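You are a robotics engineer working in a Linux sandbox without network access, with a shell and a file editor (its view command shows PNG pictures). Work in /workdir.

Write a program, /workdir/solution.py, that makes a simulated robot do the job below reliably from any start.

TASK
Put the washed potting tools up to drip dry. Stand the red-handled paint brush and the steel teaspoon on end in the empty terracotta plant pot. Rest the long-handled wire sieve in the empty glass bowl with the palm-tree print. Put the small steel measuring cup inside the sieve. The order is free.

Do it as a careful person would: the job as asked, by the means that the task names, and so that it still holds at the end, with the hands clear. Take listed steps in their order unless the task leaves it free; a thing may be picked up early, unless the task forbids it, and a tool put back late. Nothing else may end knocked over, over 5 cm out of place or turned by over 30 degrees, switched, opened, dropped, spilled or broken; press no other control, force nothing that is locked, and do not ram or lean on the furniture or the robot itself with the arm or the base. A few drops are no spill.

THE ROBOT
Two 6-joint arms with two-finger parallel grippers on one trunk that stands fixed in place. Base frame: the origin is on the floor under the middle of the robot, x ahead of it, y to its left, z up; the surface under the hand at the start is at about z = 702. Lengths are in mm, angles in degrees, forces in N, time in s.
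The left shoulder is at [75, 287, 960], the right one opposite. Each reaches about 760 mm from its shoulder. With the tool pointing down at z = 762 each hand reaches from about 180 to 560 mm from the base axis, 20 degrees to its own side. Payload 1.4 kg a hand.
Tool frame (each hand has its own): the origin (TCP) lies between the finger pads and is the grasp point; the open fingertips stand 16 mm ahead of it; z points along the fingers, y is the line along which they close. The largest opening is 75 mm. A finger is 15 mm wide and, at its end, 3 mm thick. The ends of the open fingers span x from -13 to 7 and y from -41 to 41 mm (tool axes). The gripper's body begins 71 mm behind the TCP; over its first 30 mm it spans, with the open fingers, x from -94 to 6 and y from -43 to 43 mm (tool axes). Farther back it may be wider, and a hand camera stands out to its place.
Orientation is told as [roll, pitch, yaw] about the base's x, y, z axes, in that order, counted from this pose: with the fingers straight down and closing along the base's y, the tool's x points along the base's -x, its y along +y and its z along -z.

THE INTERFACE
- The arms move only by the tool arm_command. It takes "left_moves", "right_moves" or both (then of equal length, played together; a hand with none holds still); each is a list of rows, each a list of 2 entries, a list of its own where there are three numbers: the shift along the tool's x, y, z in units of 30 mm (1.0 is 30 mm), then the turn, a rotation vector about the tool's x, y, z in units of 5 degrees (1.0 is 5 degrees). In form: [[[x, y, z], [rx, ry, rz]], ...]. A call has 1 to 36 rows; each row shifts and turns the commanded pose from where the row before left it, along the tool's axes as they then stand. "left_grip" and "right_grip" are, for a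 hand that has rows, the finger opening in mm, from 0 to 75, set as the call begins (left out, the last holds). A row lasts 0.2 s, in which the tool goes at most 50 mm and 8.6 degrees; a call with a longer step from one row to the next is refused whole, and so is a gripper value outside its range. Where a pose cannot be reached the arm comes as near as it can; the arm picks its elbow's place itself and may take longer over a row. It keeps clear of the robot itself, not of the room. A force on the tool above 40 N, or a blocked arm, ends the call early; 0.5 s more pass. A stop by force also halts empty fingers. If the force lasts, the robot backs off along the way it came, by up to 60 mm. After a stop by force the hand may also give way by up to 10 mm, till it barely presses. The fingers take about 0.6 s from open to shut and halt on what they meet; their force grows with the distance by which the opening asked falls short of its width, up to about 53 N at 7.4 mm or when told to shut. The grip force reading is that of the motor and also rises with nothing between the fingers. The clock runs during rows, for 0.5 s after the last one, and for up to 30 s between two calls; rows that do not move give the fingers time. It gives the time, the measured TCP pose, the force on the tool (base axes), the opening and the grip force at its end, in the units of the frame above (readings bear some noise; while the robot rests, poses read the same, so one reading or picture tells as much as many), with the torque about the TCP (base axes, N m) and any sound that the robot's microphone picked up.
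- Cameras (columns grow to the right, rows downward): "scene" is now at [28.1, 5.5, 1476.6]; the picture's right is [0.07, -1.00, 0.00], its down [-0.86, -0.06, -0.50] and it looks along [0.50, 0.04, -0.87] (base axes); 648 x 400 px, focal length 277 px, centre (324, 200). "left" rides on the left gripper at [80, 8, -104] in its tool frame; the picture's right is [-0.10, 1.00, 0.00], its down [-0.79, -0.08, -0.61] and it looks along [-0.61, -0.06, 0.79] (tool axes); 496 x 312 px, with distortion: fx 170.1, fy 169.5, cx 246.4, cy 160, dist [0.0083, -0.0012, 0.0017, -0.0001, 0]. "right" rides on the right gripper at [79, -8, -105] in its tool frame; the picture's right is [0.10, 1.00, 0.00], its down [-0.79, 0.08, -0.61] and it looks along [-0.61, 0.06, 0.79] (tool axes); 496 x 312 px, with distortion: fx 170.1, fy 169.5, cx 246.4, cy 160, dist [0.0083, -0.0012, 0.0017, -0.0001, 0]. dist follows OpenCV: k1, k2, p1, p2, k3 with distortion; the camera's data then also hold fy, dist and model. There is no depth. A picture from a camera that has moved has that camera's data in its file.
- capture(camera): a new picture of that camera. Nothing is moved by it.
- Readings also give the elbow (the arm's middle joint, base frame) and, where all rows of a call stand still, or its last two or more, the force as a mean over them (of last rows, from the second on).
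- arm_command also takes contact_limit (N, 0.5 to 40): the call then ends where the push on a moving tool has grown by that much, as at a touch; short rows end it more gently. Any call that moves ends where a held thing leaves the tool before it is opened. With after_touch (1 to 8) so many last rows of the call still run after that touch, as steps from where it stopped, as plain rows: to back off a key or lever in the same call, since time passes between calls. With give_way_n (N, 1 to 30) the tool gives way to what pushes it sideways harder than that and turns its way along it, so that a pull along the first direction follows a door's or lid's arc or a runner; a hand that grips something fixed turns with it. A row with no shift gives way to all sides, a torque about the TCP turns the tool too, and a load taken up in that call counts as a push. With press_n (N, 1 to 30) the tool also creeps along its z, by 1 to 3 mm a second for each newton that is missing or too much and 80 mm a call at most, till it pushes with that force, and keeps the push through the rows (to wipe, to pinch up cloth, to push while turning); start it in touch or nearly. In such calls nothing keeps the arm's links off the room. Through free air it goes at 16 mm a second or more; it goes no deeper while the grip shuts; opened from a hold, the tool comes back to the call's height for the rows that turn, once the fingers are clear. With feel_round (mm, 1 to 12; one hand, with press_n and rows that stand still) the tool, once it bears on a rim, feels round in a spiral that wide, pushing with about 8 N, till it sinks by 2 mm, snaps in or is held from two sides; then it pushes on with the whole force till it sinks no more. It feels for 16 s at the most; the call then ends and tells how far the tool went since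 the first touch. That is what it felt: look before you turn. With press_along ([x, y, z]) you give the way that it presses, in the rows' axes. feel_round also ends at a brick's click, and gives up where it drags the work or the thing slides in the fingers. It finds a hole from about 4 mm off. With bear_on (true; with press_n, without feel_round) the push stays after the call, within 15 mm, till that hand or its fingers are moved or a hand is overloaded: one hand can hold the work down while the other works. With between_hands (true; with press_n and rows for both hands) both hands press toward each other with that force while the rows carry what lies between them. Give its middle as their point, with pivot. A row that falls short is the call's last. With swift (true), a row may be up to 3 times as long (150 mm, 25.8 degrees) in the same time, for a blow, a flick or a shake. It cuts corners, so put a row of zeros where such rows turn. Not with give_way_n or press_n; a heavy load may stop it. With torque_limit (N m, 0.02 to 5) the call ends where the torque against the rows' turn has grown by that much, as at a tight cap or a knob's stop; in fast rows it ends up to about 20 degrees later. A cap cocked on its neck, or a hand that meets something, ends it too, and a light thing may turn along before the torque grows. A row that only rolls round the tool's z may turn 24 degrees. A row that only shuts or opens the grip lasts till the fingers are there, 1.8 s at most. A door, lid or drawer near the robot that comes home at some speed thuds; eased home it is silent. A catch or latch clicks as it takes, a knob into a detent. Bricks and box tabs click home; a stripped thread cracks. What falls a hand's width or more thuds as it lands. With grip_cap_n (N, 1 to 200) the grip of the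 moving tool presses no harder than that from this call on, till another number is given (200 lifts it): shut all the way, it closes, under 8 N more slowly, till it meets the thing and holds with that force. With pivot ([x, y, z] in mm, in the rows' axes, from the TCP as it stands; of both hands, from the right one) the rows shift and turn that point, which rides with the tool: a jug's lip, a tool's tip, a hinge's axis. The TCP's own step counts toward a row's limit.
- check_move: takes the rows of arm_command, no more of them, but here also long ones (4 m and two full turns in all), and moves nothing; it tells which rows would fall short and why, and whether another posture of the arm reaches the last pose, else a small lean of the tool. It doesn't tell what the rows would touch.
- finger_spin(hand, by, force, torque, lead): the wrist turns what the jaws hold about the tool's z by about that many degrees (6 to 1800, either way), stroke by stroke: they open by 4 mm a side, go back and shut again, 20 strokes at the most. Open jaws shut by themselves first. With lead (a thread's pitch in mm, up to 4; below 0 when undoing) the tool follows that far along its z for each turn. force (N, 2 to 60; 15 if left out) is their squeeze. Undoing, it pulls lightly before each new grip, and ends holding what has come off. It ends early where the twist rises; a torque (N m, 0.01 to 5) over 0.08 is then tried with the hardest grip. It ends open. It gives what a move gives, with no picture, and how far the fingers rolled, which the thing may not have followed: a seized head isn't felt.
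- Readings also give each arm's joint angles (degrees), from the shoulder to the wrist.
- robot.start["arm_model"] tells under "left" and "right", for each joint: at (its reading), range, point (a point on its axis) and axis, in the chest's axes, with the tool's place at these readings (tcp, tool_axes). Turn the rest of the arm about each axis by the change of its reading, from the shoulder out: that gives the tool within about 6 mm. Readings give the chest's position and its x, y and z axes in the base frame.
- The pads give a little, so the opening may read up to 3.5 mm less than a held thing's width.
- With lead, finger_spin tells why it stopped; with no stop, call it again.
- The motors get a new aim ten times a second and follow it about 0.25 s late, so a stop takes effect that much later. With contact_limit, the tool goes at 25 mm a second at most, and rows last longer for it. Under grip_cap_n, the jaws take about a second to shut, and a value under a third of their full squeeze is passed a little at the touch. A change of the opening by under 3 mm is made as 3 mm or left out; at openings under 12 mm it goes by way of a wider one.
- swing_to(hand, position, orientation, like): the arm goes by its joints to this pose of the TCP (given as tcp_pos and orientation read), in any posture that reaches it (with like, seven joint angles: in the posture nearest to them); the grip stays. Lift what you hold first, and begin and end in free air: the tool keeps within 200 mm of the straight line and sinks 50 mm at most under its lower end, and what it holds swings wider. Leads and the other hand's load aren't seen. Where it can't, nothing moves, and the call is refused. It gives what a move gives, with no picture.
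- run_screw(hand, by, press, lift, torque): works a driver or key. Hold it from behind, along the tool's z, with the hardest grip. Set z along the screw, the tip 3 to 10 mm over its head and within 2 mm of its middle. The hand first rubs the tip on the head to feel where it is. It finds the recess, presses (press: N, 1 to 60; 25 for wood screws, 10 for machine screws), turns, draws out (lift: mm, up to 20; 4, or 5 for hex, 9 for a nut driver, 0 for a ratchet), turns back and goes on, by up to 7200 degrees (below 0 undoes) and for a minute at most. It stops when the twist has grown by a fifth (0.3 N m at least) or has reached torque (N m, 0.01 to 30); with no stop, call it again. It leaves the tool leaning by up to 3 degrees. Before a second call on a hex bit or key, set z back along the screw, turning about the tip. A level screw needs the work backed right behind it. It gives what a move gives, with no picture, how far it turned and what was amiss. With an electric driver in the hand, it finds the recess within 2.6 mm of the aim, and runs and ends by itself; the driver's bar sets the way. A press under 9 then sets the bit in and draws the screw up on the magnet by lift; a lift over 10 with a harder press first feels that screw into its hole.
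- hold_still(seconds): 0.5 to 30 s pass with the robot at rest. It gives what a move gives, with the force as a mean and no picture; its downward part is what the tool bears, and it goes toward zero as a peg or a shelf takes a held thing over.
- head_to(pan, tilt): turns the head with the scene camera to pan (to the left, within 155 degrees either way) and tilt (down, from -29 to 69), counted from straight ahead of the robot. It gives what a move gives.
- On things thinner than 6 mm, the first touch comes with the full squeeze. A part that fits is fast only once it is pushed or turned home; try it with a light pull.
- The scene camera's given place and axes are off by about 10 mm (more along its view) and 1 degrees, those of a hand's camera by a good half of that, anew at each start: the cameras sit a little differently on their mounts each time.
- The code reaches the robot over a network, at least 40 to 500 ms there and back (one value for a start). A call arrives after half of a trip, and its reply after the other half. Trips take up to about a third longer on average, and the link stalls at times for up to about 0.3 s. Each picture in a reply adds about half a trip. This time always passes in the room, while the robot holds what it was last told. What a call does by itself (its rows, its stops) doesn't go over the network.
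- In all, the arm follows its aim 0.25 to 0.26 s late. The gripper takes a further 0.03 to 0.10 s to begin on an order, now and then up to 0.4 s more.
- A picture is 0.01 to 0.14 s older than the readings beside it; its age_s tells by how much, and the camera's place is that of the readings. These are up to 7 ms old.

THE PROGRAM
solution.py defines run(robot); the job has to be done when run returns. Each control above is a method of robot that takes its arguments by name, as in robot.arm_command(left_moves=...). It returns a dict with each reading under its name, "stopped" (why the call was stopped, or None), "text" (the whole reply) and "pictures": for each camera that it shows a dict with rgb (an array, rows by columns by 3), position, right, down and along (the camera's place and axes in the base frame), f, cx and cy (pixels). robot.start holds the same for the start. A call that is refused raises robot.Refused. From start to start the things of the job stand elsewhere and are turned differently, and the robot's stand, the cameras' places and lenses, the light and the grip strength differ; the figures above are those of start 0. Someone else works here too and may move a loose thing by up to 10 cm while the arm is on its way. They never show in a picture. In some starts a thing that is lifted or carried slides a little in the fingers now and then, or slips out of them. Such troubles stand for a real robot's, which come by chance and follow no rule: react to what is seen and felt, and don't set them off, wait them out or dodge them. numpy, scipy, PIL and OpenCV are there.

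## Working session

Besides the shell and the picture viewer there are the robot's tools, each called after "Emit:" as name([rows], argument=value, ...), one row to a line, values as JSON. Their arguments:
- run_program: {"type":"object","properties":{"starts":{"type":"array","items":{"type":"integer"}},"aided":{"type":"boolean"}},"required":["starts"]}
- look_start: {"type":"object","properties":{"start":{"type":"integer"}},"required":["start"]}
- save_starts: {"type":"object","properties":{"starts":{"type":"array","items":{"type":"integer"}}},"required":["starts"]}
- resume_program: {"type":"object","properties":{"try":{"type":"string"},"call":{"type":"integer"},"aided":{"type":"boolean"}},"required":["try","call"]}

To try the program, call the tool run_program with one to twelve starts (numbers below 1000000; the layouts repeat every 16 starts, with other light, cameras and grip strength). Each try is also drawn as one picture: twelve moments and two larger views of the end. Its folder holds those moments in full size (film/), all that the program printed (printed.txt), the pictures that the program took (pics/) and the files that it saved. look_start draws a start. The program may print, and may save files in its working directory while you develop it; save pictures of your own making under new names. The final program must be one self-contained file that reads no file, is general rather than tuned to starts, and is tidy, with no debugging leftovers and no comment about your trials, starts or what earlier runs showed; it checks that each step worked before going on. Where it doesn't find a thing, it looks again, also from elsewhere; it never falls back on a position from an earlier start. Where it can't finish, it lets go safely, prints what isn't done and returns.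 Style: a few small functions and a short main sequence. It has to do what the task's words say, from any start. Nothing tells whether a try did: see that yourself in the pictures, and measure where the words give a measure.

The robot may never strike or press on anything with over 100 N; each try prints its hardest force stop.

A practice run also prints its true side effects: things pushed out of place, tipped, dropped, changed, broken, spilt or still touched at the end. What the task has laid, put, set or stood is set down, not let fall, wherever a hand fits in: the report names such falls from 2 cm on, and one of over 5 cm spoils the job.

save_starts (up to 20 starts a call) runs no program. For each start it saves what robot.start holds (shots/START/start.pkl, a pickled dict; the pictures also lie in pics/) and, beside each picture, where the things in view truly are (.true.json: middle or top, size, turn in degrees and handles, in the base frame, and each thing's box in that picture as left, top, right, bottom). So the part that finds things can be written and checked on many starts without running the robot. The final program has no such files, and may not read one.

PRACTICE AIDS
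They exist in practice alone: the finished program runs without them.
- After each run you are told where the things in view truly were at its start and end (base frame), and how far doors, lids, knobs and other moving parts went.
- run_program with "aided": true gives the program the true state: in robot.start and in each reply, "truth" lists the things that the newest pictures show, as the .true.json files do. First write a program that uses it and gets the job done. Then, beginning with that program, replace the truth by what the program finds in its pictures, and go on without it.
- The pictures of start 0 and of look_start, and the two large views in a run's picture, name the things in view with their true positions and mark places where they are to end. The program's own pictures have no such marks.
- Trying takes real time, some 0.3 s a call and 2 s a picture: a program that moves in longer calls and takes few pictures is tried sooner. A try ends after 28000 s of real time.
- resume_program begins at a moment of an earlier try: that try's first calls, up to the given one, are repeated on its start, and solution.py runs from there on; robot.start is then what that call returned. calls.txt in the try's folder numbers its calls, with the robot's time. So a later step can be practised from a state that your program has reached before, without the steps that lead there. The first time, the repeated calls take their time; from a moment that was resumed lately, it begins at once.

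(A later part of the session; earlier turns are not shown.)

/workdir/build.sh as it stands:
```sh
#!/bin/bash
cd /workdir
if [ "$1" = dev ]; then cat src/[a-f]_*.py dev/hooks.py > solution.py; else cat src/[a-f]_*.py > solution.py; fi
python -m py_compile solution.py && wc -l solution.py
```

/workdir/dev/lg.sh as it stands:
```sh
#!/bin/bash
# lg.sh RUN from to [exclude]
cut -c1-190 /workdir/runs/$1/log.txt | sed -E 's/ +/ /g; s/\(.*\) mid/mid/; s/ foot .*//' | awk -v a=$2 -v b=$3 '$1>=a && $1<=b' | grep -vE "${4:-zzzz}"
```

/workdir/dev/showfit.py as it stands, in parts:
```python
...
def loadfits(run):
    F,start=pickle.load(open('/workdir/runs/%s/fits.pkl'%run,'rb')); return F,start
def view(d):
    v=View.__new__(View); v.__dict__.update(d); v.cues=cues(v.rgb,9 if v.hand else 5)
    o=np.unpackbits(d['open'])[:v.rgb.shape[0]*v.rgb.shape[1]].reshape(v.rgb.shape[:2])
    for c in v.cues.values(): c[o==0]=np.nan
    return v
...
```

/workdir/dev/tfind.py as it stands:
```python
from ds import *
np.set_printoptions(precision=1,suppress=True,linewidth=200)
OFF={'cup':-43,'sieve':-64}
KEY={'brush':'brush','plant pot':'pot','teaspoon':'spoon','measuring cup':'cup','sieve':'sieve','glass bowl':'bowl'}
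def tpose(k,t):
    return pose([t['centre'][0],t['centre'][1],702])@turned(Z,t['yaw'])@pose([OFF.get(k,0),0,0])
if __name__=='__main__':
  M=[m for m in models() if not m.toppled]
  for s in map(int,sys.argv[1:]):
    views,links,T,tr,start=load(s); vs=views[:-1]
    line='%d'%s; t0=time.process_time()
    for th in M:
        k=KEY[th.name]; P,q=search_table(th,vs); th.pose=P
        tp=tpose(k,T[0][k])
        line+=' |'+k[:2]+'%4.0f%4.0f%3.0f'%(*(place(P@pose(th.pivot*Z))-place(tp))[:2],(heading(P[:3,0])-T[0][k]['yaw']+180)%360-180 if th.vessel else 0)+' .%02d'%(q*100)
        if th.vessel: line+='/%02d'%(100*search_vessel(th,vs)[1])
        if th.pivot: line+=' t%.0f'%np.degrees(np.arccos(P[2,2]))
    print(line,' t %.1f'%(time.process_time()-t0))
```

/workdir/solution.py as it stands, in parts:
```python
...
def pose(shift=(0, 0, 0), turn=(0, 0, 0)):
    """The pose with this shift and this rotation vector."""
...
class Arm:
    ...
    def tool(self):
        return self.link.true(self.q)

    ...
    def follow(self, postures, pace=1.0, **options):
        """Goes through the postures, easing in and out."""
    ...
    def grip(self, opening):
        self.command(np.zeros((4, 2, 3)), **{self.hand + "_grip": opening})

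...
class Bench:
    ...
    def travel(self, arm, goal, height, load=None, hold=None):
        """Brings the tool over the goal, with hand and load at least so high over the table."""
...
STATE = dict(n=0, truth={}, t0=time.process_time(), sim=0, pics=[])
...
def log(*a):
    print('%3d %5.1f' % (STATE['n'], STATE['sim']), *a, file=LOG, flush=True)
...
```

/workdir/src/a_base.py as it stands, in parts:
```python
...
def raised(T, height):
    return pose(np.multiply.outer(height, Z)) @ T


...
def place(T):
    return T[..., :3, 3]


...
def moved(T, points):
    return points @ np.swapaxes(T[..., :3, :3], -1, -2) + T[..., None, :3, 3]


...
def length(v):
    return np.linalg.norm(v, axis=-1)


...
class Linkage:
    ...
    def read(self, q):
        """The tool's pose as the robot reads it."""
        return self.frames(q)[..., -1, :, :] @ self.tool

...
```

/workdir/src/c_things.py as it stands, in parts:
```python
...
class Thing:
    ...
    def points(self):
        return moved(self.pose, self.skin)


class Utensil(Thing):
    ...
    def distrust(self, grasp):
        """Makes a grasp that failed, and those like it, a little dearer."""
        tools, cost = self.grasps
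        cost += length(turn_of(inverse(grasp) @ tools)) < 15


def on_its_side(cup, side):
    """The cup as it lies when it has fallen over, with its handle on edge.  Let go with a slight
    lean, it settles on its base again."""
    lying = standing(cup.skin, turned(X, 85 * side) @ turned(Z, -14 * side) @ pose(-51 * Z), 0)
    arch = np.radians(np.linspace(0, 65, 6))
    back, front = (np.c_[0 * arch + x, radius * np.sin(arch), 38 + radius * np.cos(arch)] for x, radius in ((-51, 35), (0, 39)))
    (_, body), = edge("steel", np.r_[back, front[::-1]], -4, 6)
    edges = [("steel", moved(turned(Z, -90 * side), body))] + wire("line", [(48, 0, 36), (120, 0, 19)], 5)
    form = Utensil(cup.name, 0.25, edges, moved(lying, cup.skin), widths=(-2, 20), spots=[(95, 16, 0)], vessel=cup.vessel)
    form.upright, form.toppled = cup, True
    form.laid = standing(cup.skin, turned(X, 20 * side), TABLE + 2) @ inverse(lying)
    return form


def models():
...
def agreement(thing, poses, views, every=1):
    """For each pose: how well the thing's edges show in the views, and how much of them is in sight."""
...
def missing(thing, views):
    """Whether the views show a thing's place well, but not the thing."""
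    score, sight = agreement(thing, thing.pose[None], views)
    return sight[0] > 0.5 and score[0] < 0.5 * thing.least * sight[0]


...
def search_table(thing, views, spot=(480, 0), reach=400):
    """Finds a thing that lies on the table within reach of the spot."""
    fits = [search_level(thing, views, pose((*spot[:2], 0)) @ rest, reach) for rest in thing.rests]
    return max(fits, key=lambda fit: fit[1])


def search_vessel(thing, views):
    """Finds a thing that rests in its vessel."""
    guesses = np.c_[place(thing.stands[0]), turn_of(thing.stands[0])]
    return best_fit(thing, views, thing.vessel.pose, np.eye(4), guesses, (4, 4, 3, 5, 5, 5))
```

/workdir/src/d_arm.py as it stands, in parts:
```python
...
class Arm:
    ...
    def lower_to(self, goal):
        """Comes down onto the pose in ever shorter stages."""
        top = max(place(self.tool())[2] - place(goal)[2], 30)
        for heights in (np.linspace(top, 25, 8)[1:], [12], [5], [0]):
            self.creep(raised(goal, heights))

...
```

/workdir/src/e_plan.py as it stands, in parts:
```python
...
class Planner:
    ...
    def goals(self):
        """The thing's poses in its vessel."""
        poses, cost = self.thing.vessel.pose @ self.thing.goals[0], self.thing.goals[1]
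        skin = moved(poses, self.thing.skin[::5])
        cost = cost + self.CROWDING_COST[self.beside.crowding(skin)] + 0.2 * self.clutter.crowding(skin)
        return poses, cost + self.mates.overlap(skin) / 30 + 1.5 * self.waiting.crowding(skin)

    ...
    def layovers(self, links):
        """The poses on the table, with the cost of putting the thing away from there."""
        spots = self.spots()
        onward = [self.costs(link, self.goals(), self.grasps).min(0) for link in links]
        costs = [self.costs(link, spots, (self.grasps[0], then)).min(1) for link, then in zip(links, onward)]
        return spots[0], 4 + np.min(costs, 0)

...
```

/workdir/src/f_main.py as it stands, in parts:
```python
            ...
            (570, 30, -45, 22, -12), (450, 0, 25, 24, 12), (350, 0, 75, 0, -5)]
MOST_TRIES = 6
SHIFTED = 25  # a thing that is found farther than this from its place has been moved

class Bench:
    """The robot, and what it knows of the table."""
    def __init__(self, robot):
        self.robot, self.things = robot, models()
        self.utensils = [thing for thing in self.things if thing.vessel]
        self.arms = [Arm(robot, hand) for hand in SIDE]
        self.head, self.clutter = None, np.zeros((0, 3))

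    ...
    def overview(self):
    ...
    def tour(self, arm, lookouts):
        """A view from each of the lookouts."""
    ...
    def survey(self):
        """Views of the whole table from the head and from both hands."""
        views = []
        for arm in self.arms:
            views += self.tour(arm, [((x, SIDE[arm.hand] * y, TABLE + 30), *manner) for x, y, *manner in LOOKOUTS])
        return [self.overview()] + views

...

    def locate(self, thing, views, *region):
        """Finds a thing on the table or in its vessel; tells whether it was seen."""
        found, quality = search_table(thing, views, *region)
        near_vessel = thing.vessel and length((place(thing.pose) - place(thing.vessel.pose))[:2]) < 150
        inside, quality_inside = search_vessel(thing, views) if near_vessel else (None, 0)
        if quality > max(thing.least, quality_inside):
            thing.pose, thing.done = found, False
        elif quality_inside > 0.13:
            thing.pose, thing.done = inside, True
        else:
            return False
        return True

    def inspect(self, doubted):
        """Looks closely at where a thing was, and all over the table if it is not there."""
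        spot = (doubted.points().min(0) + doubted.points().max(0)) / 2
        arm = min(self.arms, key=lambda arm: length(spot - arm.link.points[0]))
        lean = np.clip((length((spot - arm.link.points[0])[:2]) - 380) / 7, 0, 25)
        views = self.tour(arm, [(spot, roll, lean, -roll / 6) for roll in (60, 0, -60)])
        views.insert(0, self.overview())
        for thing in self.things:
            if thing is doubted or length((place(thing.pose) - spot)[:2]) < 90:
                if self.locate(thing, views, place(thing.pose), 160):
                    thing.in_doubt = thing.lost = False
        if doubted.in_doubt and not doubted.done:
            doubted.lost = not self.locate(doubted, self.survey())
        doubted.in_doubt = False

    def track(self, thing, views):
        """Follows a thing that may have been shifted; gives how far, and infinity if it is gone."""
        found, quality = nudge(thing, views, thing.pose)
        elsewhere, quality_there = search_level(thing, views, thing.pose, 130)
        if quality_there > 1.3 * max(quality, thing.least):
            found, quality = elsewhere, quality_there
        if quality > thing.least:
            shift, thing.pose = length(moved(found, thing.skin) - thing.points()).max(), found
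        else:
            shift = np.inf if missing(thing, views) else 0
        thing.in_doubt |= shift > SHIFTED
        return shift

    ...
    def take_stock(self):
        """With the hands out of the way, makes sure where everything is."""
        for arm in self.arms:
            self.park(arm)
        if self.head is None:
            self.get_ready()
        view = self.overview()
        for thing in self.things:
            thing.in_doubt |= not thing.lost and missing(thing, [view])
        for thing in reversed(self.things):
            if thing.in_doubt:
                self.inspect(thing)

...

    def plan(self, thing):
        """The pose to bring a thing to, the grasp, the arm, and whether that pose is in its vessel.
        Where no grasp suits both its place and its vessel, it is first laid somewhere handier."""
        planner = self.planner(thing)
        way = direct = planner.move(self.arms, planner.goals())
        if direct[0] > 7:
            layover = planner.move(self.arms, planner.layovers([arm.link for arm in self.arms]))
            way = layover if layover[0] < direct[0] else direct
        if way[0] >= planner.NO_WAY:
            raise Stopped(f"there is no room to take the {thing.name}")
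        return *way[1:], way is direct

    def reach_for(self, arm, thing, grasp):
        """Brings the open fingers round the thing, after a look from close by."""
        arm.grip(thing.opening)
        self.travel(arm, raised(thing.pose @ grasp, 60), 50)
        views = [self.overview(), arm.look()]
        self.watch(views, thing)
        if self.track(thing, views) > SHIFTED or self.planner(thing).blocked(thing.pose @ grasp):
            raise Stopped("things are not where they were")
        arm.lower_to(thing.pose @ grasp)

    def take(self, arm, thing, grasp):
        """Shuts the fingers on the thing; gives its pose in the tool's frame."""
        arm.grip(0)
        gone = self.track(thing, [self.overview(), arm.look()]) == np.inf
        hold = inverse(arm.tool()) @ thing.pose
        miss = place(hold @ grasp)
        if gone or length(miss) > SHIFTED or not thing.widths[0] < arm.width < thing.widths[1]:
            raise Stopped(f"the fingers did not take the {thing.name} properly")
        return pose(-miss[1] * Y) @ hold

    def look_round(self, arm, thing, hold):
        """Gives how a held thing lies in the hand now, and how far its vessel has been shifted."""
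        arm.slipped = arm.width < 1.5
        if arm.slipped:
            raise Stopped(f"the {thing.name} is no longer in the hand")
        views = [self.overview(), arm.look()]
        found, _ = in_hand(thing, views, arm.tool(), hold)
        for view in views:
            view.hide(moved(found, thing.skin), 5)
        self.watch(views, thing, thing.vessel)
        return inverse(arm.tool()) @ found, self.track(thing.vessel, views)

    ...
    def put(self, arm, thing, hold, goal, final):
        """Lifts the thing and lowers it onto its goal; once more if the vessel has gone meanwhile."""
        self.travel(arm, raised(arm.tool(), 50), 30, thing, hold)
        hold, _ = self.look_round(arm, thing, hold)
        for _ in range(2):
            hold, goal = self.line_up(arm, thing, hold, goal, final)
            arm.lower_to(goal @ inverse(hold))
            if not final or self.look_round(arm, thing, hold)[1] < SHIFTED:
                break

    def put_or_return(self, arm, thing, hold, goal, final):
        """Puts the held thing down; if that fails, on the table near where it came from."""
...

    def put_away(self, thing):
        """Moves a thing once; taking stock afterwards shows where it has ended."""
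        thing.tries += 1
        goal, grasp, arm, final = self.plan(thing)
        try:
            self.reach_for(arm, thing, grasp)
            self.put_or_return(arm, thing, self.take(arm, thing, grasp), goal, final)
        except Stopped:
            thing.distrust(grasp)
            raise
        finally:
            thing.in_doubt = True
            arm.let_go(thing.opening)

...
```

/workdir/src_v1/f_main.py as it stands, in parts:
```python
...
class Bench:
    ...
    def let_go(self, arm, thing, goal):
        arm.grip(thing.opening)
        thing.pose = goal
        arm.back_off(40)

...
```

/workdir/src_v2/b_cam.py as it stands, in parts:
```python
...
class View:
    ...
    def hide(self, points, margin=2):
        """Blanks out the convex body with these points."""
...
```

```bash
cd /workdir; python - <<'EOF'
p='src/f_main.py'; s=open(p).read()
s=s.replace('''MOST_TRIES = 6
''','''MOST_TRIES = 8
''')
s=s.replace('''        self.utensils = [thing for thing in self.things if thing.vessel]
''','')
old=s[s.index('    def locate('):s.index('    def track(')]
new='''    def locate(self, thing, views, *region):
        """Finds a thing on the table, in its vessel or else fallen over; tells whether it was seen."""
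        form, done = thing.upright, False
        found, quality = search_table(form, views, *region)
        if thing.vessel and (thing.done or length((place(thing.pose) - place(thing.vessel.pose))[:2]) < 150):
            inside, quality_inside = search_vessel(form, views)
            if quality_inside > 0.13 and (quality_inside > quality or quality < form.least):
                found, quality, done = inside, np.inf, True
        if quality < form.least and form.fallen and not thing.done:
            fits = [(other, *search_table(other, views, *region)) for other in form.fallen]
            form, found, quality = max(fits, key=lambda fit: fit[2])
        if quality < form.least:
            return False
        self.things[self.things.index(thing)] = form
        form.pose, form.done, form.tries, form.in_doubt, form.lost = found, done, thing.tries, False, False
        return True

    def inspect(self, doubted):
        """Looks closely at where a thing was, and all over the table if it is not there."""
        spot = (doubted.points().min(0) + doubted.points().max(0)) / 2
        arm = min(self.arms, key=lambda arm: length(spot - arm.link.points[0]))
        lean = np.clip((length((spot - arm.link.points[0])[:2]) - 380) / 7, 0, 25)
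        views = self.tour(arm, [(spot, roll, lean, -roll / 6) for roll in (60, 0, -60)])
        views.insert(0, self.overview())
        nearby = [thing for thing in self.things if thing is doubted or length((place(thing.pose) - spot)[:2]) < 90]
        seen = [thing for thing in nearby if self.locate(thing, views, place(thing.pose), 160)]
        if doubted not in seen and not doubted.done:
            doubted.lost = not self.locate(doubted, self.survey())
        doubted.in_doubt = False

'''
s=s.replace(old,new)
old=s[s.index('    def plan('):s.index('    def reach_for(')]
new='''    def plan(self, thing):
        """The pose to bring a thing to, the grasp, the arm, and whether that pose is in its vessel.
        It is first set down somewhere handier if no grasp suits both its place and its vessel."""
        planner = self.planner(thing)
        way = direct = (np.inf,) if thing.toppled else planner.move(self.arms, planner.goals())
        if direct[0] > 7:
            spots = planner.spots() if thing.toppled else planner.layovers([arm.link for arm in self.arms])
            way = min(direct, planner.move(self.arms, spots), key=lambda way: way[0])
        return (*way[1:], way is direct) if way[0] < planner.NO_WAY else None

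'''
s=s.replace(old,new)
s=s.replace("        arm.lower_to(thing.pose @ grasp)\n","        arm.lower_to(raised(thing.pose @ grasp, -thing.dip))\n")
s=s.replace('''        miss = place(hold @ grasp)
''','''        miss = place(hold @ grasp)
        if arm.width < thing.widths[0] and length(miss) < SHIFTED and not gone:
            thing.dip += 3  # the fingers have shut above it
''')
s=s.replace("arm.slipped = arm.width < 1.5","arm.slipped = arm.width < min(1.5, thing.widths[0])")
s=s.replace('''            if not final or self.look_round(arm, thing, hold)[1] < SHIFTED:
                break
''','''            view = self.overview()
            view.hide(moved(goal, thing.skin), 5)
            if not (final and missing(thing.vessel, [view])):
                break
''')
old=s[s.index('    def put_away('):]
new='''    def put_away(self, thing, goal, grasp, arm, final):
        """Moves a thing once; taking stock afterwards shows where it has ended."""
        thing.tries += 1
        try:
            self.reach_for(arm, thing, grasp)
            self.put_or_return(arm, thing, self.take(arm, thing, grasp), goal, final)
        except Stopped:
            thing.distrust(grasp)
            raise
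        finally:
            thing.in_doubt = True
            arm.let_go(thing.opening)

    def left_over(self):
        return [thing for thing in self.things if thing.vessel and (thing.lost or not thing.done)]

    def next_move(self):
        """The first utensil that can be moved now and the plan for it, if there is one."""
        for thing in self.left_over():
            vessel_ready = not thing.vessel.lost and thing.vessel not in self.left_over()
            if (vessel_ready or thing.toppled) and not thing.lost and thing.tries < MOST_TRIES:
                plan = self.plan(thing)
                if plan:
                    return thing, *plan

    def seek_lost(self):
        """Looks all over the table once more for what was not found; tells whether any turned up."""
        lost = [thing for thing in self.things if thing.lost]
        views = lost and self.survey()
        return any([self.locate(thing, views) for thing in lost])


def run(robot):
    bench = Bench(robot)
    for _ in range(5 * MOST_TRIES):
        try:
            bench.take_stock()
            move = bench.next_move()
            if move:
                bench.put_away(*move)
            elif not bench.seek_lost():
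                break
        except Stopped as reason:
            print(f"A step failed: {reason}")
    for thing in bench.left_over():
        print(f"Not done: the {thing.name} is not seen in the {thing.vessel.name}.")
'''
s=s.replace(old,new)
open(p,'w').write(s)
EOF
./build.sh dev; grep -n "src\|import" dev/ds.py | head
```

```text
1177 solution.py
1:import pickle, sys, os, time, glob
3:    src=''
5:        f='/workdir/src/%s.py'%p
```

```bash
cd /workdir; python --version; cat > dev/ttop2.py <<'EOF'
from showfit import *
import copy
M=models(); forms=M[4].fallen
def parts(m,P,vs):
    out=[]
    for e in m.edges:
        c=copy.copy(m); c.edges=[e]; s,n=agreement(c,P[None],vs); out.append(s[0]/max(n[0],.3))
    return out
for a in sys.argv[1:]:
    run,which=a.split(':'); F,start=loadfits(run); seen=set()
    for f in F:
        key=tuple(d['n'] for d in f[3])
        if f[0]!='table' or key in seen or (which!='all' and max(key) not in map(int,which.split(','))): continue
        seen.add(key); vs=[view(d) for d in f[3]]; t=f[5].get('measuring cup')
        region=(place(f[2][0]),200) if len(vs)<6 else ()
        r=[(*search_table(m,vs,*region),m) for m in forms]; P,q,m=max(r,key=lambda r:r[1])
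        c=moved(P,np.array([[-25,0,0.]]))[0]; near=min(f[5].values(),key=lambda t:length((c-t['centre'])[:2]))
        print(run,max(key),len(vs),'q %.2f'%q,'parts',' '.join('%.2f'%p for p in parts(m,P,vs)),'at',c[:2].round(),near['name'],'%.0f'%length((c-near['centre'])[:2]),'cup tilt',t and t['tilt'],'|',' '.join('%.2f'%(s[0]/max(n[0],.01)) for s,n in (agreement(m,P[None],[v]) for v in vs) if n[0]>.5),flush=True)
EOF
cd dev; (python ttop2.py 014_start46:all 014_start32:all > /tmp/a1.txt & python ttop2.py 014_start34:all 014_start39:all 014_start45:all > /tmp/a2.txt; wait); cat /tmp/a1.txt /tmp/a2.txt
```

```text
Python 3.13.15
014_start46 32 13 q 0.20 parts 0.14 0.28 0.28 at [ 498. -338.] right table drawer 66 cup tilt 0 | 0.13 0.03 0.21 0.23 0.40
014_start46 70 4 q 0.31 parts 0.15 0.45 0.45 at [ 519. -320.] right table drawer 94 cup tilt 0 | 0.23 0.53
014_start46 106 4 q 0.15 parts 0.04 0.23 0.23 at [493.   4.] medium palm-print bowl 90 cup tilt 0 | 0.16 -0.00 0.05 0.47
014_start46 133 4 q 0.39 parts 0.39 0.40 0.40 at [235.  -6.] measuring cup 71 cup tilt 85 | 0.18 0.38 0.44 0.59
014_start46 162 13 q 0.27 parts 0.33 0.22 0.22 at [237. -12.] measuring cup 66 cup tilt 85 | 0.16 0.35 0.39 0.28
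014_start46 199 4 q 0.27 parts 0.04 0.51 0.51 at [ 507. -279.] right table drawer 121 cup tilt 86 | 0.15 0.43
014_start32 32 13 q 0.18 parts 0.29 0.09 0.09 at [228. -66.] measuring cup 71 cup tilt 0 | 0.07 0.21 0.20 0.36 0.10
014_start32 71 4 q 0.23 parts 0.29 0.13 0.13 at [330. -90.] measuring cup 31 cup tilt 0 | 0.10 0.31 0.29
014_start32 79 4 q 0.21 parts 0.21 0.21 0.21 at [361. -53.] measuring cup 48 cup tilt 0 | 0.19 0.11 0.22 0.33
014_start32 114 4 q 0.17 parts 0.22 0.13 0.13 at [285. -83.] measuring cup 35 cup tilt 0 | 0.11 0.15 0.26
014_start32 140 4 q 0.18 parts 0.26 0.11 0.11 at [286. -83.] measuring cup 34 cup tilt 0 | 0.03 0.20 0.29
014_start32 176 4 q 0.12 parts 0.05 0.17 0.17 at [477.  28.] sieve 30 cup tilt 0 | 0.10 0.05 0.02 0.30
014_start32 200 4 q 0.26 parts 0.29 0.22 0.22 at [266. -68.] measuring cup 44 cup tilt 0 | 0.20 0.27 0.21 0.35
014_start32 236 4 q 0.18 parts 0.10 0.24 0.24 at [ 474. -131.] medium palm-print bowl 94 cup tilt 18 | 0.03 0.18 0.38 0.15
014_start32 273 4 q 0.17 parts 0.19 0.15 0.15 at [ 644. -435.] kitchen scale 108 cup tilt 18 | 0.11 0.27 0.12
014_start32 281 4 q 0.22 parts 0.04 0.36 0.36 at [514.  75.] sieve 67 cup tilt 18 | 0.13 0.34 0.24
014_start32 319 4 q 0.17 parts 0.06 0.25 0.25 at [448. -59.] medium palm-print bowl 72 cup tilt 18 | 0.07 0.05 0.14 0.50
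014_start32 327 4 q 0.24 parts 0.15 0.31 0.31 at [ 475. -420.] right table drawer 97 cup tilt 18 | 0.00 0.54 0.13
014_start34 32 13 q 0.20 parts 0.24 0.16 0.16 at [270. 126.] measuring cup 69 cup tilt 0 | 0.07 0.14 0.44 0.05 0.37
014_start34 71 4 q 0.23 parts 0.07 0.35 0.35 at [188.  68.] measuring cup 93 cup tilt 0 | 0.42 0.02
014_start34 79 4 q 0.27 parts 0.23 0.32 0.32 at [ 464. -335.] right table drawer 79 cup tilt 0 | 0.01 0.58
014_start34 116 4 q 0.15 parts 0.08 0.23 0.23 at [524.  80.] medium palm-print bowl 30 cup tilt 0 | 0.14 0.08 0.14 0.24
014_start34 124 4 q 0.24 parts 0.13 0.33 0.33 at [ 639. -319.] kitchen scale 119 cup tilt 0 | 0.14 0.29 0.32
014_start34 161 4 q 0.19 parts 0.14 0.25 0.25 at [439.  90.] sieve 83 cup tilt 21 | 0.08 0.04 0.47
014_start34 169 4 q 0.23 parts 0.13 0.32 0.32 at [ 640. -317.] kitchen scale 121 cup tilt 21 | 0.15 0.26 0.30
014_start34 177 4 q 0.15 parts 0.10 0.20 0.20 at [467. 129.] sieve 55 cup tilt 21 | 0.05 0.09 0.39 0.05
014_start34 206 13 q 0.30 parts 0.18 0.46 0.46 at [ 460. -337.] right table drawer 75 cup tilt 21 | 0.11 0.50 0.44
014_start34 243 4 q 0.28 parts 0.24 0.32 0.32 at [ 647. -329.] kitchen scale 114 cup tilt 21 | 0.23 0.28
014_start39 32 13 q 0.16 parts 0.32 0.05 0.05 at [354.   9.] measuring cup 57 cup tilt 0 | 0.14 0.09 0.05 0.24 0.33 0.03 0.22 0.24
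014_start39 70 4 q 0.41 parts 0.20 0.56 0.56 at [ 548. -439.] right table drawer 65 cup tilt 0 | 0.34 0.50 0.38
014_start39 106 4 q 0.18 parts 0.11 0.26 0.26 at [538. -88.] sieve 76 cup tilt 0 | 0.21 0.03 0.34
014_start39 142 4 q 0.17 parts 0.08 0.24 0.24 at [ 579. -127.] measuring cup 53 cup tilt 14 | 0.12 0.37 0.04 0.15
014_start39 179 4 q 0.40 parts 0.20 0.58 0.58 at [ 552. -440.] right table drawer 67 cup tilt 14 | 0.34 0.46 0.40
014_start39 187 4 q 0.41 parts 0.19 0.59 0.59 at [ 552. -433.] right table drawer 72 cup tilt 14 | 0.36 0.44 0.43
014_start45 32 13 q 0.13 parts 0.28 0.05 0.05 at [337.  33.] measuring cup 49 cup tilt 0 | 0.09 0.06 0.15 0.21 0.22 0.03 0.15 0.22
014_start45 69 4 q 0.18 parts 0.31 0.08 0.08 at [353.  75.] measuring cup 72 cup tilt 0 | 0.12 0.17 0.22 0.19
014_start45 106 4 q 0.14 parts 0.23 0.08 0.08 at [ 586. -430.] right table drawer 81 cup tilt 0 | 0.14 0.18 0.15
014_start45 141 4 q 0.27 parts 0.03 0.54 0.54 at [452. 293.] sieve 17 cup tilt 0 | 0.26 0.51 0.16
014_start45 177 4 q 0.13 parts 0.06 0.19 0.19 at [619.  11.] medium palm-print bowl 11 cup tilt 0 | 0.24 0.05 0.29 -0.06
014_start45 213 4 q 0.18 parts 0.09 0.26 0.26 at [528. -50.] measuring cup 55 cup tilt 13 | 0.25 0.02 0.04 0.39
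014_start45 250 4 q 0.16 parts 0.10 0.20 0.20 at [ 699. -177.] paint brush 113 cup tilt 13 | 0.06 0.04 0.11 0.41
```

```bash
cd /workdir; sed -i 's|edges = \[("steel", moved(turned(Z, -90 \* side), body))\] + wire("line", \[(48, 0, 36), (120, 0, 19)\], 5)|edges = [("steel", moved(turned(Z, -90 * side), body))] + edge("line", [(48, 0, 36), (120, 0, 19)], 0, 5)|' src/c_things.py; grep -n '"line", \[(48' src/c_things.py
cat > dev/droptest.py <<'EOF'

def _run(robot):
    rnd = np.random.default_rng(int(abs(robot.start['left_tcp_pos'][0]) * 10))
    bench = Bench(robot); bench.take_stock(); drops = 0
    for k in range(7):
        cup = bench.things[4]
        if cup.lost: break
        try:
            if cup.toppled:
                plan = bench.plan(cup); log('!! RIGHTING', plan is not None)
                if not plan: break
                bench.put_away(cup, *plan)
            else:
                if drops == 3: break
                drops += 1
                planner = bench.planner(cup); cost, goal, grasp, arm = planner.move(bench.arms, (cup.pose[None], np.zeros(1)))
                if cost >= 30: log('!! no grasp'); break
                bench.reach_for(arm, cup, grasp); hold = bench.take(arm, cup, grasp)
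                there = pose((place(bench.things[1].pose) - place(cup.pose)) * [.25, .25, 0]) @ arm.tool()
                bench.travel(arm, there, 100, cup, hold)
                with suppress(Stopped):
                    arm.follow([arm.q + [0, 0, 0, 0, rnd.choice([-1, 1]) * 35, 0]])
                    arm.grip(60)
                log('!! DROPPED'); cup.pose = pose((place(arm.tool() @ hold) - place(cup.pose)) * [1, 1, 0]) @ cup.pose; cup.in_doubt = True
        except Stopped as e: log('!! failed', e)
        bench.take_stock()
        cup = bench.things[4]; t = STATE['truth'].get('measuring cup'); log('!! STATE toppled', cup.toppled, 'lost', cup.lost, t['centre'], t['tilt'])
EOF
./build.sh dev; cat dev/droptest.py >> solution.py
```

```text
113:    edges = [("steel", moved(turned(Z, -90 * side), body))] + edge("line", [(48, 0, 36), (120, 0, 19)], 0, 5)
1177 solution.py
```

Emit:
run_program(starts=[46,35,41,36], aided=true)

```text
start 46: the program ran to its end; ended at 265 s after 91 calls; force stops 0; side effects: measuring cup is still touched; picture: runs/015_start46/film.png
truly, at the start (base frame, mm): paint brush middle [351.0, -162.0, 710.0], turned 102.0 degrees; clay plant pot middle [487.0, -125.0, 759.0], turned -91.0 degrees; teaspoon middle [420.0, 70.0, 709.0], turned -90.0 degrees; sieve middle [392.0, 349.0, 748.0], turned 79.0 degrees; medium palm-print bowl middle [570.0, 50.0, 742.0], turned -90.0 degrees; measuring cup middle [323.0, 59.0, 728.0], turned -68.0 degrees; left table drawer middle [455.0, 207.0, 597.0], slid to 0.0 (shut 0.0, open 300.0)
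truly, at the end (base frame, mm): paint brush middle [351.0, -162.0, 710.0], turned 102.0 degrees; clay plant pot middle [487.0, -125.0, 759.0], turned -91.0 degrees; teaspoon middle [433.0, 58.0, 709.0], turned -75.0 degrees; sieve middle [392.0, 349.0, 748.0], turned 79.0 degrees; medium palm-print bowl middle [570.0, 50.0, 742.0], turned -90.0 degrees; measuring cup middle [214.0, 514.0, 950.0], turned 26.0 degrees; flour scoop middle [320.0, -450.0, 723.0], turned -90.0 degrees; small nursery pot middle [330.0, -680.0, 744.0], turned -90.0 degrees; wooden spoon middle [420.0, -450.0, 710.0], turned -90.0 degrees; kitchen scale tare button middle [549.0, -480.0, 721.0], slid to -0.0 (shut 0.0, open 2.0)
truly, parts that move: left table drawer slides from 0 (shut) to 300 (open) mm: 0 at the start, 0 to 0 on the way, 0 at the end; kitchen scale tare button slides from 0 (shut) to 2 (open) mm: -0 at the start, -0 to -0 on the way, -0 at the end; right table drawer slides from 0 (shut) to 300 (open) mm: 0 at the start, 0 to 0 on the way, 0 at the end

start 35: the program ran to its end; ended at 170 s after 57 calls; force stops 0; side effects: measuring cup was dropped, not set down; measuring cup was let fall 12 cm into its place; picture: runs/015_start35/film.png
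truly, at the start (base frame, mm): paint brush middle [368.0, -189.0, 710.0], turned -121.0 degrees; clay plant pot middle [559.0, -240.0, 759.0], turned -162.0 degrees; teaspoon middle [470.0, 20.0, 709.0], turned -90.0 degrees; sieve middle [468.0, 224.0, 748.0], turned -1.0 degrees; medium palm-print bowl middle [620.0, 0.0, 742.0], turned -90.0 degrees; measuring cup middle [341.0, 34.0, 728.0], turned -85.0 degrees
truly, at the end (base frame, mm): paint brush middle [368.0, -189.0, 710.0], turned -121.0 degrees; clay plant pot middle [559.0, -240.0, 759.0], turned -162.0 degrees; teaspoon middle [472.0, 20.0, 709.0], turned -92.0 degrees; sieve middle [468.0, 224.0, 748.0], turned -1.0 degrees; medium palm-print bowl middle [620.0, 0.0, 742.0], turned -90.0 degrees; measuring cup middle [509.0, -112.0, 726.0], turned -71.0 degrees; flour scoop middle [370.0, -500.0, 723.0], turned -90.0 degrees; wooden spoon middle [470.0, -500.0, 710.0], turned -90.0 degrees; small nursery pot middle [380.0, -730.0, 744.0], turned -90.0 degrees
truly, parts that move: left table drawer slides from 0 (shut) to 300 (open) mm: 0 at the start, 0 to 0 on the way, 0 at the end; right table drawer slides from 0 (shut) to 300 (open) mm: 0 at the start, 0 to 0 on the way, 0 at the end; kitchen scale tare button slides from 0 (shut) to 2 (open) mm: -0 at the start, -0 to -0 on the way, -0 at the end

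start 41: the program ran to its end; ended at 257 s after 86 calls; force stops 0; side effects: none; picture: runs/015_start41/film.png
truly, at the start (base frame, mm): paint brush middle [369.0, -221.0, 710.0], turned -101.0 degrees; clay plant pot middle [526.0, -188.0, 759.0], turned -20.0 degrees; teaspoon middle [409.0, 19.0, 709.0], turned 82.0 degrees; sieve middle [500.0, 230.0, 748.0], turned 0.0 degrees; medium palm-print bowl middle [570.0, 0.0, 742.0], turned -90.0 degrees; measuring cup middle [330.0, 8.0, 728.0], turned -90.0 degrees
truly, at the end (base frame, mm): paint brush middle [369.0, -221.0, 710.0], turned -101.0 degrees; clay plant pot middle [526.0, -188.0, 759.0], turned -20.0 degrees; teaspoon middle [409.0, 19.0, 709.0], turned 82.0 degrees; sieve middle [500.0, 230.0, 748.0], turned 0.0 degrees; medium palm-print bowl middle [570.0, 0.0, 742.0], turned -90.0 degrees; flour scoop middle [320.0, -500.0, 723.0], turned -90.0 degrees; wooden spoon middle [420.0, -500.0, 710.0], turned -90.0 degrees; small nursery pot middle [330.0, -730.0, 744.0], turned -90.0 degrees; kitchen scale tare button middle [549.0, -530.0, 721.0], slid to -0.0 (shut 0.0, open 2.0)
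truly, parts that move: kitchen scale tare button slides from 0 (shut) to 2 (open) mm: -0 at the start, -0 to -0 on the way, -0 at the end; left table drawer slides from 0 (shut) to 300 (open) mm: 0 at the start, 0 to 0 on the way, 0 at the end; right table drawer slides from 0 (shut) to 300 (open) mm: 0 at the start, 0 to 0 on the way, 0 at the end

start 36: the program ran to its end; ended at 238 s after 87 calls; force stops 0; side effects: none; picture: runs/015_start36/film.png
truly, at the start (base frame, mm): paint brush middle [340.0, -209.0, 710.0], turned -63.0 degrees; clay plant pot middle [527.0, -208.0, 759.0], turned -143.0 degrees; teaspoon middle [430.0, 33.0, 709.0], turned 81.0 degrees; sieve middle [500.0, 230.0, 748.0], turned 0.0 degrees; medium palm-print bowl middle [570.0, 0.0, 742.0], turned -90.0 degrees; measuring cup middle [304.0, 27.0, 728.0], turned -70.0 degrees; left table drawer middle [455.0, 157.0, 597.0], slid to 0.0 (shut 0.0, open 300.0)
truly, at the end (base frame, mm): paint brush middle [340.0, -209.0, 710.0], turned -63.0 degrees; clay plant pot middle [527.0, -208.0, 759.0], turned -143.0 degrees; teaspoon middle [430.0, 33.0, 709.0], turned 81.0 degrees; sieve middle [500.0, 230.0, 748.0], turned 0.0 degrees; medium palm-print bowl middle [570.0, 0.0, 742.0], turned -90.0 degrees; flour scoop middle [320.0, -500.0, 723.0], turned -90.0 degrees; wooden spoon middle [420.0, -500.0, 710.0], turned -90.0 degrees; small nursery pot middle [330.0, -730.0, 744.0], turned -90.0 degrees; kitchen scale tare button middle [549.0, -530.0, 721.0], slid to -0.0 (shut 0.0, open 2.0)
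truly, parts that move: left table drawer slides from 0 (shut) to 300 (open) mm: 0 at the start, 0 to 0 on the way, 0 at the end; kitchen scale tare button slides from 0 (shut) to 2 (open) mm: -0 at the start, -0 to -0 on the way, -0 at the end; right table drawer slides from 0 (shut) to 300 (open) mm: 0 at the start, 0 to 0 on the way, 0 at the end
```

```bash
cd /workdir; for s in 46 35 41 36; do echo == $s; dev/lg.sh 015_start$s 33 165 'nudge|level|hold change|shift |lowered' | cut -c1-170; done
```

```text
== 46
 33 86.2 plan measuring cup left cost 0.4 grasp x104 tilt 10 cant 0 cam -1 q [ 47. 46. 92. 34. 87. -23.] -> [ 47. 46. 92. 34. 87. -23.] [311.7 95.9 702. ]
 34 118.6 grip 43 -> 42.9 0.1 F [ 0.3 -0.5 -0.7] 
 42 132.8 !! moved teaspoon [420.0, 70.0, 709.0] -> [433.0, 58.0, 709.0] tcps [347. 1. 758.] [ 208. -475. 999.]
 42 132.8 grip 0 -> 4.3 51.4 F [0.3 1.7 3. ] w4.3 in tool [-31.7 12.8 34.5]
 44 132.8 !! failed the fingers did not take the measuring cup properly
 45 141.4 . lag 0.9 z 996 F [4. 4. 1.] w2.7 in tool [-33.1 14.5 40.3]
 46 141.4 !! missing teaspoon -0.05/1.00
 46 141.4 !! missing measuring cup -0.01/1.00
 54 163.0 table measuring cup q0.08 mid [282.9 -74. 728. ] yaw 155 tilt 0 TRUE d[ 57.4 -585.5 -228. ] yaw 24.0 tilt 13
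 54 163.0 table measuring cup q0.14 mid [ 338.7 -129.8 741.8] yaw -62 tilt 0 TRUE d[ 113.2 -641.3 -214.2] yaw 24.0 tilt 13
 54 163.0 table measuring cup q0.10 mid [298.8 -54.4 741.8] yaw 127 tilt 0 TRUE d[ 73.3 -565.9 -214.2] yaw 24.0 tilt 13
 55 170.7 . lag 0.7 z 894 F [ 1. -0. -0.] w2.7 in tool [-33.1 15.3 38.1]
 57 175.1 . lag 0.5 z 892 F [-2. 1. -1.] w2.3 in tool [-33.8 16.7 37.8]
 59 179.8 . lag 0.6 z 888 F [ 4. -0. -2.] w2.3 in tool [-33.1 17.2 38.5]
 61 183.3 . lag 0.6 z 894 F [-8. 2. -2.] w2.0 in tool [-32.5 17.7 40.7]
 63 188.5 . lag 1.1 z 885 F [ 3. -4. -1.] w2.0 in tool [-26.6 16.3 47.9]
 65 192.4 . lag 0.5 z 893 F [-2. 4. -1.] w2.0 in tool [-28.9 16.4 48.2]
 68 201.8 . lag 1.1 z 997 F [4. 4. 2.] w2.0 in tool [-28.5 15.3 47.6]
 83 239.5 table measuring cup q0.07 mid [ 589.4 -356.9 728. ] yaw 2 tilt 0 TRUE d[ 367.8 -865.5 -221. ] yaw 26.0 tilt 18
 83 239.5 table measuring cup q0.09 mid [ 783.2 -146.3 741.8] yaw -5 tilt 0 TRUE d[ 561.6 -654.8 -207.2] yaw 26.0 tilt 18
 83 239.5 table measuring cup q0.11 mid [ 780. -141.1 741.8] yaw 0 tilt 0 TRUE d[ 558.5 -649.7 -207.2] yaw 26.0 tilt 18
 84 251.6 . lag 0.5 z 892 F [-3. 2. 0.] w2.0 in tool [-27.3 15.7 47.1]
 86 255.2 . lag 0.6 z 894 F [-9. 7. -4.] w2.0 in tool [-27.4 15.9 46.9]
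 88 259.2 . lag 1.0 z 886 F [ 4. -3. -1.] w2.0 in tool [-27. 18.6 47.5]
 90 265.0 . lag 0.7 z 998 F [3. 3. 2.] w2.0 in tool [-28.5 15.5 48. ]
 91 265.0 table teaspoon q0.34 mid [438.1 55.4 709. ] yaw -73 tilt 0 TRUE d[-0.4 -0.2 0. ] yaw -75.0 tilt 13
 91 265.0 table measuring cup q0.06 mid [417.2 75.7 728. ] yaw -78 tilt 0 TRUE d[ 197.7 -435.8 -222. ] yaw 26.0 tilt 19
 91 265.0 table measuring cup q0.15 mid [547.6 10.4 741.8] yaw -23 tilt 0 TRUE d[ 328. -501.2 -208.2] yaw 26.0 tilt 19
 91 265.0 table measuring cup q0.10 mid [465.5 12.6 741.8] yaw -13 tilt 0 TRUE d[ 245.9 -499. -208.2] yaw 26.0 tilt 19
 91 265.0 !! STATE toppled False lost True [214.0, 514.0, 950.0] 19
 91 265.0 end brush [351.0, -162.0, 710.0] tilt 0 [702.0, 719.0]
 91 265.0 end plant pot [487.0, -125.0, 759.0] tilt 0 [702.0, 817.0]
 91 265.0 end teaspoon [433.0, 58.0, 709.0] tilt 13 [699.0, 720.0]
 91 265.0 end measuring cup [214.0, 514.0, 950.0] tilt 19 [898.0, 1003.0]
 91 265.0 end sieve [392.0, 349.0, 748.0] tilt 0 [702.0, 795.0]
 91 265.0 end glass bowl [570.0, 50.0, 742.0] tilt 0 [702.0, 783.0]
 91 265.0 cpu 41
== 35
 33 85.8 plan measuring cup right cost 0.4 grasp x111 tilt 0 cant 0 cam +1 q [ 50. 45. 94. 37. 92. -48.] -> [ 50. 45. 94. 37. 92. -48.] [339.2 72.5 702. ]
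 34 116.8 grip 43 -> 42.9 0.1 F [2.4 0.1 0.8] 
 42 132.3 grip 0 -> 19.6 59.9 F [1.5 1.4 1. ] w19.6 in tool [-68.3 -0.4 27. ]
 45 136.6 . lag 0.8 z 855 F [-7. -6. -1.] w19.6 in tool [-70.7 1.6 26.5]
 46 139.1 . lag 0.8 z 901 F [ 2. 3. -1.] w19.6 in tool [-72.7 0.7 24. ]
 47 140.9 grip 60 -> 59.6 0.1 F [1.7 2.9 0.9] 
 47 140.9 !! DROPPED
 49 148.5 !! missing measuring cup -0.01/1.00
 57 169.3 table measuring cup q0.27 mid [ 511.2 -122.5 728. ] yaw -77 tilt 0 TRUE d[ 0.4 -6.6 2. ] yaw -71.0 tilt 10
 57 169.3 !! STATE toppled False lost False [509.0, -112.0, 726.0] 10
 57 169.3 plan measuring cup left cost inf grasp x103 tilt 49 cant -8 cam -1 q [ 38. 86. 24. 37. 54. -31.] -> [ 38. 86. 24. 37. 54. -31.] [501.7 -81.1 702. ]
 57 169.3 !! no grasp
 57 169.3 end brush [368.0, -189.0, 710.0] tilt 0 [702.0, 719.0]
 57 169.3 end plant pot [559.0, -240.0, 759.0] tilt 0 [702.0, 817.0]
 57 169.3 end teaspoon [472.0, 20.0, 709.0] tilt 7 [700.0, 718.0]
 57 169.3 end measuring cup [509.0, -112.0, 726.0] tilt 10 [685.0, 767.0]
 57 169.3 end sieve [468.0, 224.0, 748.0] tilt 0 [702.0, 795.0]
 57 169.3 end glass bowl [620.0, 0.0, 742.0] tilt 0 [702.0, 783.0]
 57 169.3 cpu 32
== 41
 33 89.9 plan measuring cup right cost 0.4 grasp x111 tilt 0 cant 0 cam +1 q [ 46. 43. 99. 40. 91. -45.] -> [ 46. 43. 99. 40. 91. -45.] [332.7 52.7 702. ]
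 34 121.8 grip 43 -> 42.8 0.1 F [ 1.9 -2.7 1.1] 
 42 138.0 grip 0 -> 19.4 59.7 F [0.9 0.2 1.9] w19.4 in tool [-68.4 -1.6 28.6]
 45 142.6 . lag 0.6 z 856 F [-4. -2. -1.] w19.4 in tool [-70.7 0.2 27.6]
 46 145.1 . lag 1.2 z 864 F [-6. -4. -1.] w19.4 in tool [-68.3 -0.3 28.9]
 47 146.9 grip 60 -> 59.4 0.1 F [2.2 1.4 0.3] 
 47 146.9 !! DROPPED
 49 154.4 !! missing measuring cup -0.00/1.00
 57 176.3 table measuring cup q0.07 mid [391.3 7.9 728. ] yaw 82 tilt 0 TRUE d[-233.7 -25.3 702. ] yaw -7.0 tilt 0
 57 176.3 table measuring cup q0.13 mid [435.9 162.6 741.8] yaw -157 tilt 0 TRUE d[-189. 129.4 715.8] yaw -7.0 tilt 0
 57 176.3 table measuring cup q0.13 mid [515.8 190.8 741.8] yaw 16 tilt 0 TRUE d[-109.2 157.5 715.8] yaw -7.0 tilt 0
 78 236.4 . lag 0.5 z 893 F [-10. -3. -1.] 
 86 256.1 table measuring cup q0.08 mid [ 527.9 -445.1 728. ] yaw -103 tilt 0 TRUE d[ -97.1 -478.3 702. ] yaw -7.0 tilt 0
 86 256.1 table measuring cup q0.12 mid [ 793.7 -191.2 741.8] yaw -3 tilt 0 TRUE d[ 168.7 -224.4 715.8] yaw -7.0 tilt 0
 86 256.1 table measuring cup q0.12 mid [ 774.8 -186. 741.8] yaw 1 tilt 0 TRUE d[ 149.8 -219.2 715.8] yaw -7.0 tilt 0
 86 256.1 !! STATE toppled False lost True [622.0, 31.0, 26.0] 0
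 86 256.1 end brush [369.0, -221.0, 710.0] tilt 0 [702.0, 719.0]
 86 256.1 end plant pot [526.0, -188.0, 759.0] tilt 0 [702.0, 817.0]
 86 256.1 end teaspoon [409.0, 19.0, 709.0] tilt 0 [702.0, 716.0]
 86 256.1 end measuring cup [622.0, 31.0, 26.0] tilt 0 [0.0, 52.0]
 86 256.1 end sieve [500.0, 230.0, 748.0] tilt 0 [702.0, 795.0]
 86 256.1 end glass bowl [570.0, 0.0, 742.0] tilt 0 [702.0, 783.0]
 86 256.1 cpu 40
== 36
 33 82.2 plan measuring cup right cost 0.4 grasp x111 tilt 0 cant 0 cam +1 q [ 49. 44. 98. 41. 89. -60.] -> [ 49. 44. 98. 41. 89. -60.] [294.2 67.6 702. ]
 34 114.2 grip 43 -> 42.9 0.1 F [ 1.2 -1.1 0.3] 
 42 128.9 grip 0 -> 19.2 53.2 F [-0.9 -1.7 2.3] w19.2 in tool [-66.3 -1.7 28.5]
 45 132.8 . lag 1.0 z 857 F [-4. -4. -1.] w19.2 in tool [-70.7 0.1 27.4]
 46 135.2 . lag 1.1 z 858 F [-0. -1. -2.] w19.2 in tool [-66.1 -1.7 32.6]
 47 136.7 grip 60 -> 59.6 0.0 F [ 2.8 1.4 -0.1] 
 47 136.7 !! DROPPED
 50 145.3 !! missing measuring cup -0.01/1.00
 58 165.4 table measuring cup q0.07 mid [407.5 32.4 728. ] yaw 74 tilt 0 TRUE d[-141.7 66.2 701. ] yaw 100.0 tilt 85
 58 165.4 table measuring cup q0.15 mid [275.3 41.7 741.8] yaw -87 tilt 0 TRUE d[-274. 75.5 714.8] yaw 100.0 tilt 85
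 58 165.4 table measuring cup q0.16 mid [226.5 39.5 741.8] yaw -87 tilt 0 TRUE d[-322.8 73.3 714.8] yaw 100.0 tilt 85
 65 184.7 . lag 0.7 z 897 F [-8. 3. -2.] 
 87 238.1 table measuring cup q0.09 mid [ 533.4 -446.8 728. ] yaw -103 tilt 0 TRUE d[ -15.9 -413. 701. ] yaw 100.0 tilt 85
 87 238.1 table measuring cup q0.10 mid [ 798.9 -188.9 741.8] yaw 0 tilt 0 TRUE d[ 249.7 -155. 714.8] yaw 100.0 tilt 85
 87 238.1 table measuring cup q0.14 mid [ 524.2 -440.6 741.8] yaw -93 tilt 0 TRUE d[ -25. -406.7 714.8] yaw 100.0 tilt 85
 87 238.1 !! STATE toppled False lost True [544.0, -35.0, 27.0] 85
 87 238.1 end brush [340.0, -209.0, 710.0] tilt 0 [702.0, 719.0]
 87 238.1 end plant pot [527.0, -208.0, 759.0] tilt 0 [702.0, 817.0]
 87 238.1 end teaspoon [430.0, 33.0, 709.0] tilt 0 [702.0, 716.0]
 87 238.1 end measuring cup [544.0, -35.0, 27.0] tilt 85 [-34.0, 88.0]
 87 238.1 end sieve [500.0, 230.0, 748.0] tilt 0 [702.0, 795.0]
 87 238.1 end glass bowl [570.0, 0.0, 742.0] tilt 0 [702.0, 783.0]
 87 238.1 cpu 41
```

View /workdir/runs/015_start41/film.png

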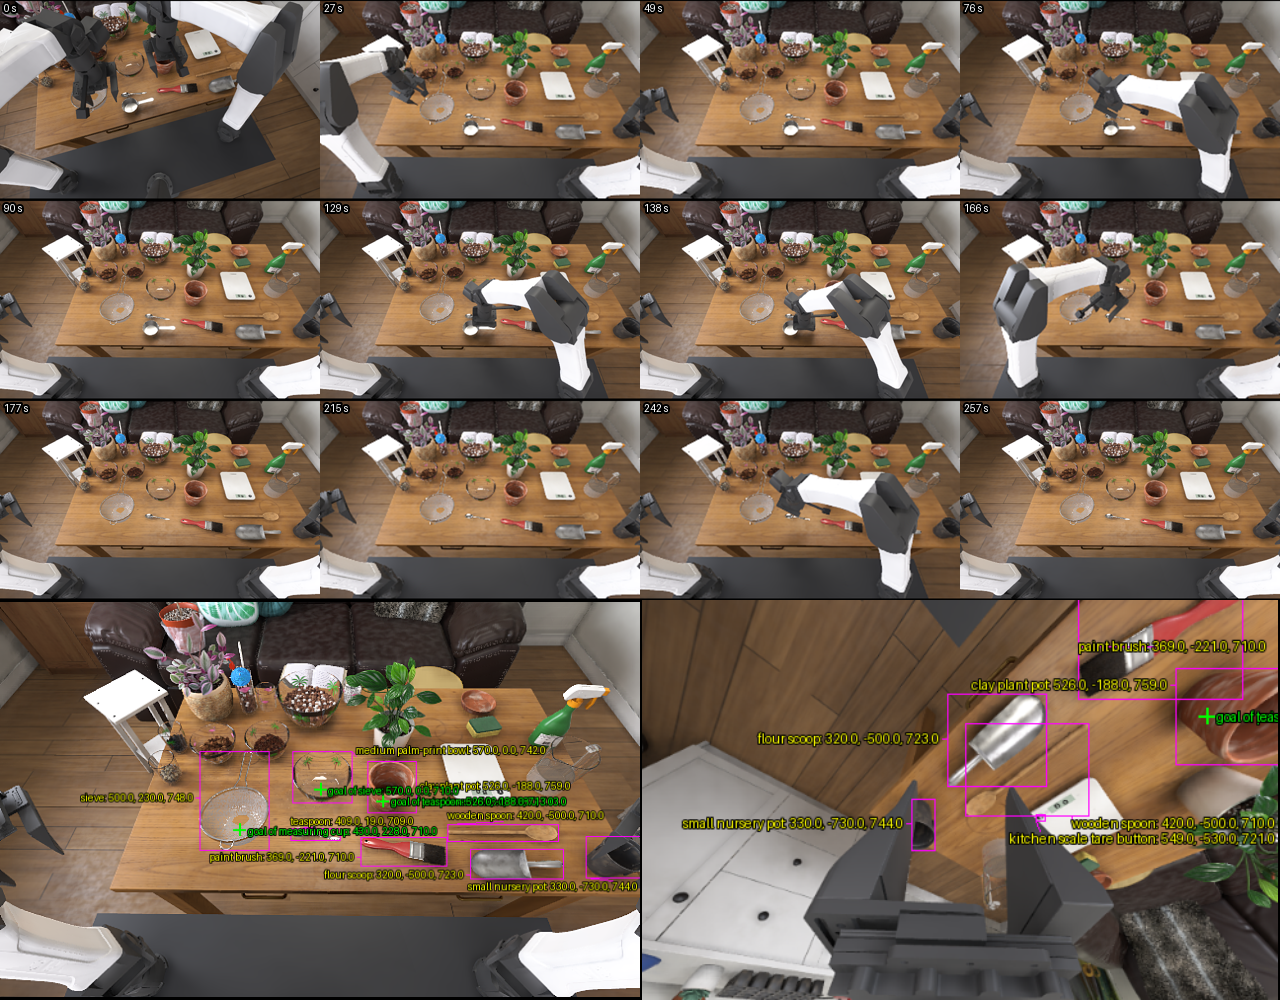

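```bash
cd /workdir; sed -n 44,52p runs/015_start41/calls.txt | cut -c1-260; sed -n 44,52p runs/015_start36/calls.txt | cut -c1-260; grep -B3 -A1 'left the tool' runs/01[234]*/log.txt | grep -E 'grip 0|left the tool|hand |lag' | cut -c1-150
```

```text
44 138.7 s capture
45 142.6 s arm_command
46 145.1 s arm_command
47 146.9 s arm_command
48 154.4 s arm_command
49 154.6 s capture
50 162.1 s arm_command
51 162.4 s capture
52 166.4 s arm_command
44 129.1 s capture
45 132.8 s arm_command
46 135.2 s arm_command
47 136.7 s arm_command
48 144.5 s arm_command
49 145.3 s arm_command
50 145.3 s capture
51 153.0 s arm_command
52 153.1 s capture
runs/012_start30/log.txt-246 688.2 grip 0 -> 22.2 51.1 F [-0.8 -0.6  1.4] w22.2 in tool [33.6 -0.4 15.4]
runs/012_start30/log.txt:247 691.3 !! arm_command stopped in row 8 (right hand): the held thing left the tool; the commanded pose is now the []
runs/012_start36/log.txt-109 255.1 grip 0 -> 19.6 53.3 F [-2.2 -1.3  2.2] w19.6 in tool [-45.    0.5  56.8]
runs/012_start36/log.txt:110 257.1 !! arm_command stopped in row 5 (right hand): the held thing left the tool; the commanded pose is now the []
runs/013_start48/log.txt- 75 223.6 grip 0 -> 4.8 52.8 F [ 0.8 -0.1  2.7] w4.8 in tool [-3.9  2.8 15.3]
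runs/013_start48/log.txt: 76 226.0 !! arm_command stopped in row 7 (right hand): the held thing left the tool; the commanded pose is now the []
runs/014_start32/log.txt:127 314.8 !! arm_command stopped in row 6 (right hand): the held thing left the tool; the commanded pose is now the []
runs/014_start32/log.txt-185 434.7 grip 0 -> 19.4 53.3 F [-1.6  3.   1.5] w19.4 in tool [-52.2   1.6  48.7]
runs/014_start32/log.txt:188 437.0 !! arm_command stopped in row 5 (left hand): the held thing left the tool; the commanded pose is now the  []
runs/014_start42/log.txt: 48 144.1 !! arm_command stopped in row 5 (right hand): the held thing left the tool; the commanded pose is now the []
runs/014_start46/log.txt:121 286.7 !! arm_command stopped in row 10 (left hand): the held thing left the tool; the commanded pose is now the []
runs/014_start47/log.txt: 45 157.4 !! arm_command stopped in row 6 (left hand): the held thing left the tool; the commanded pose is now the  []
```

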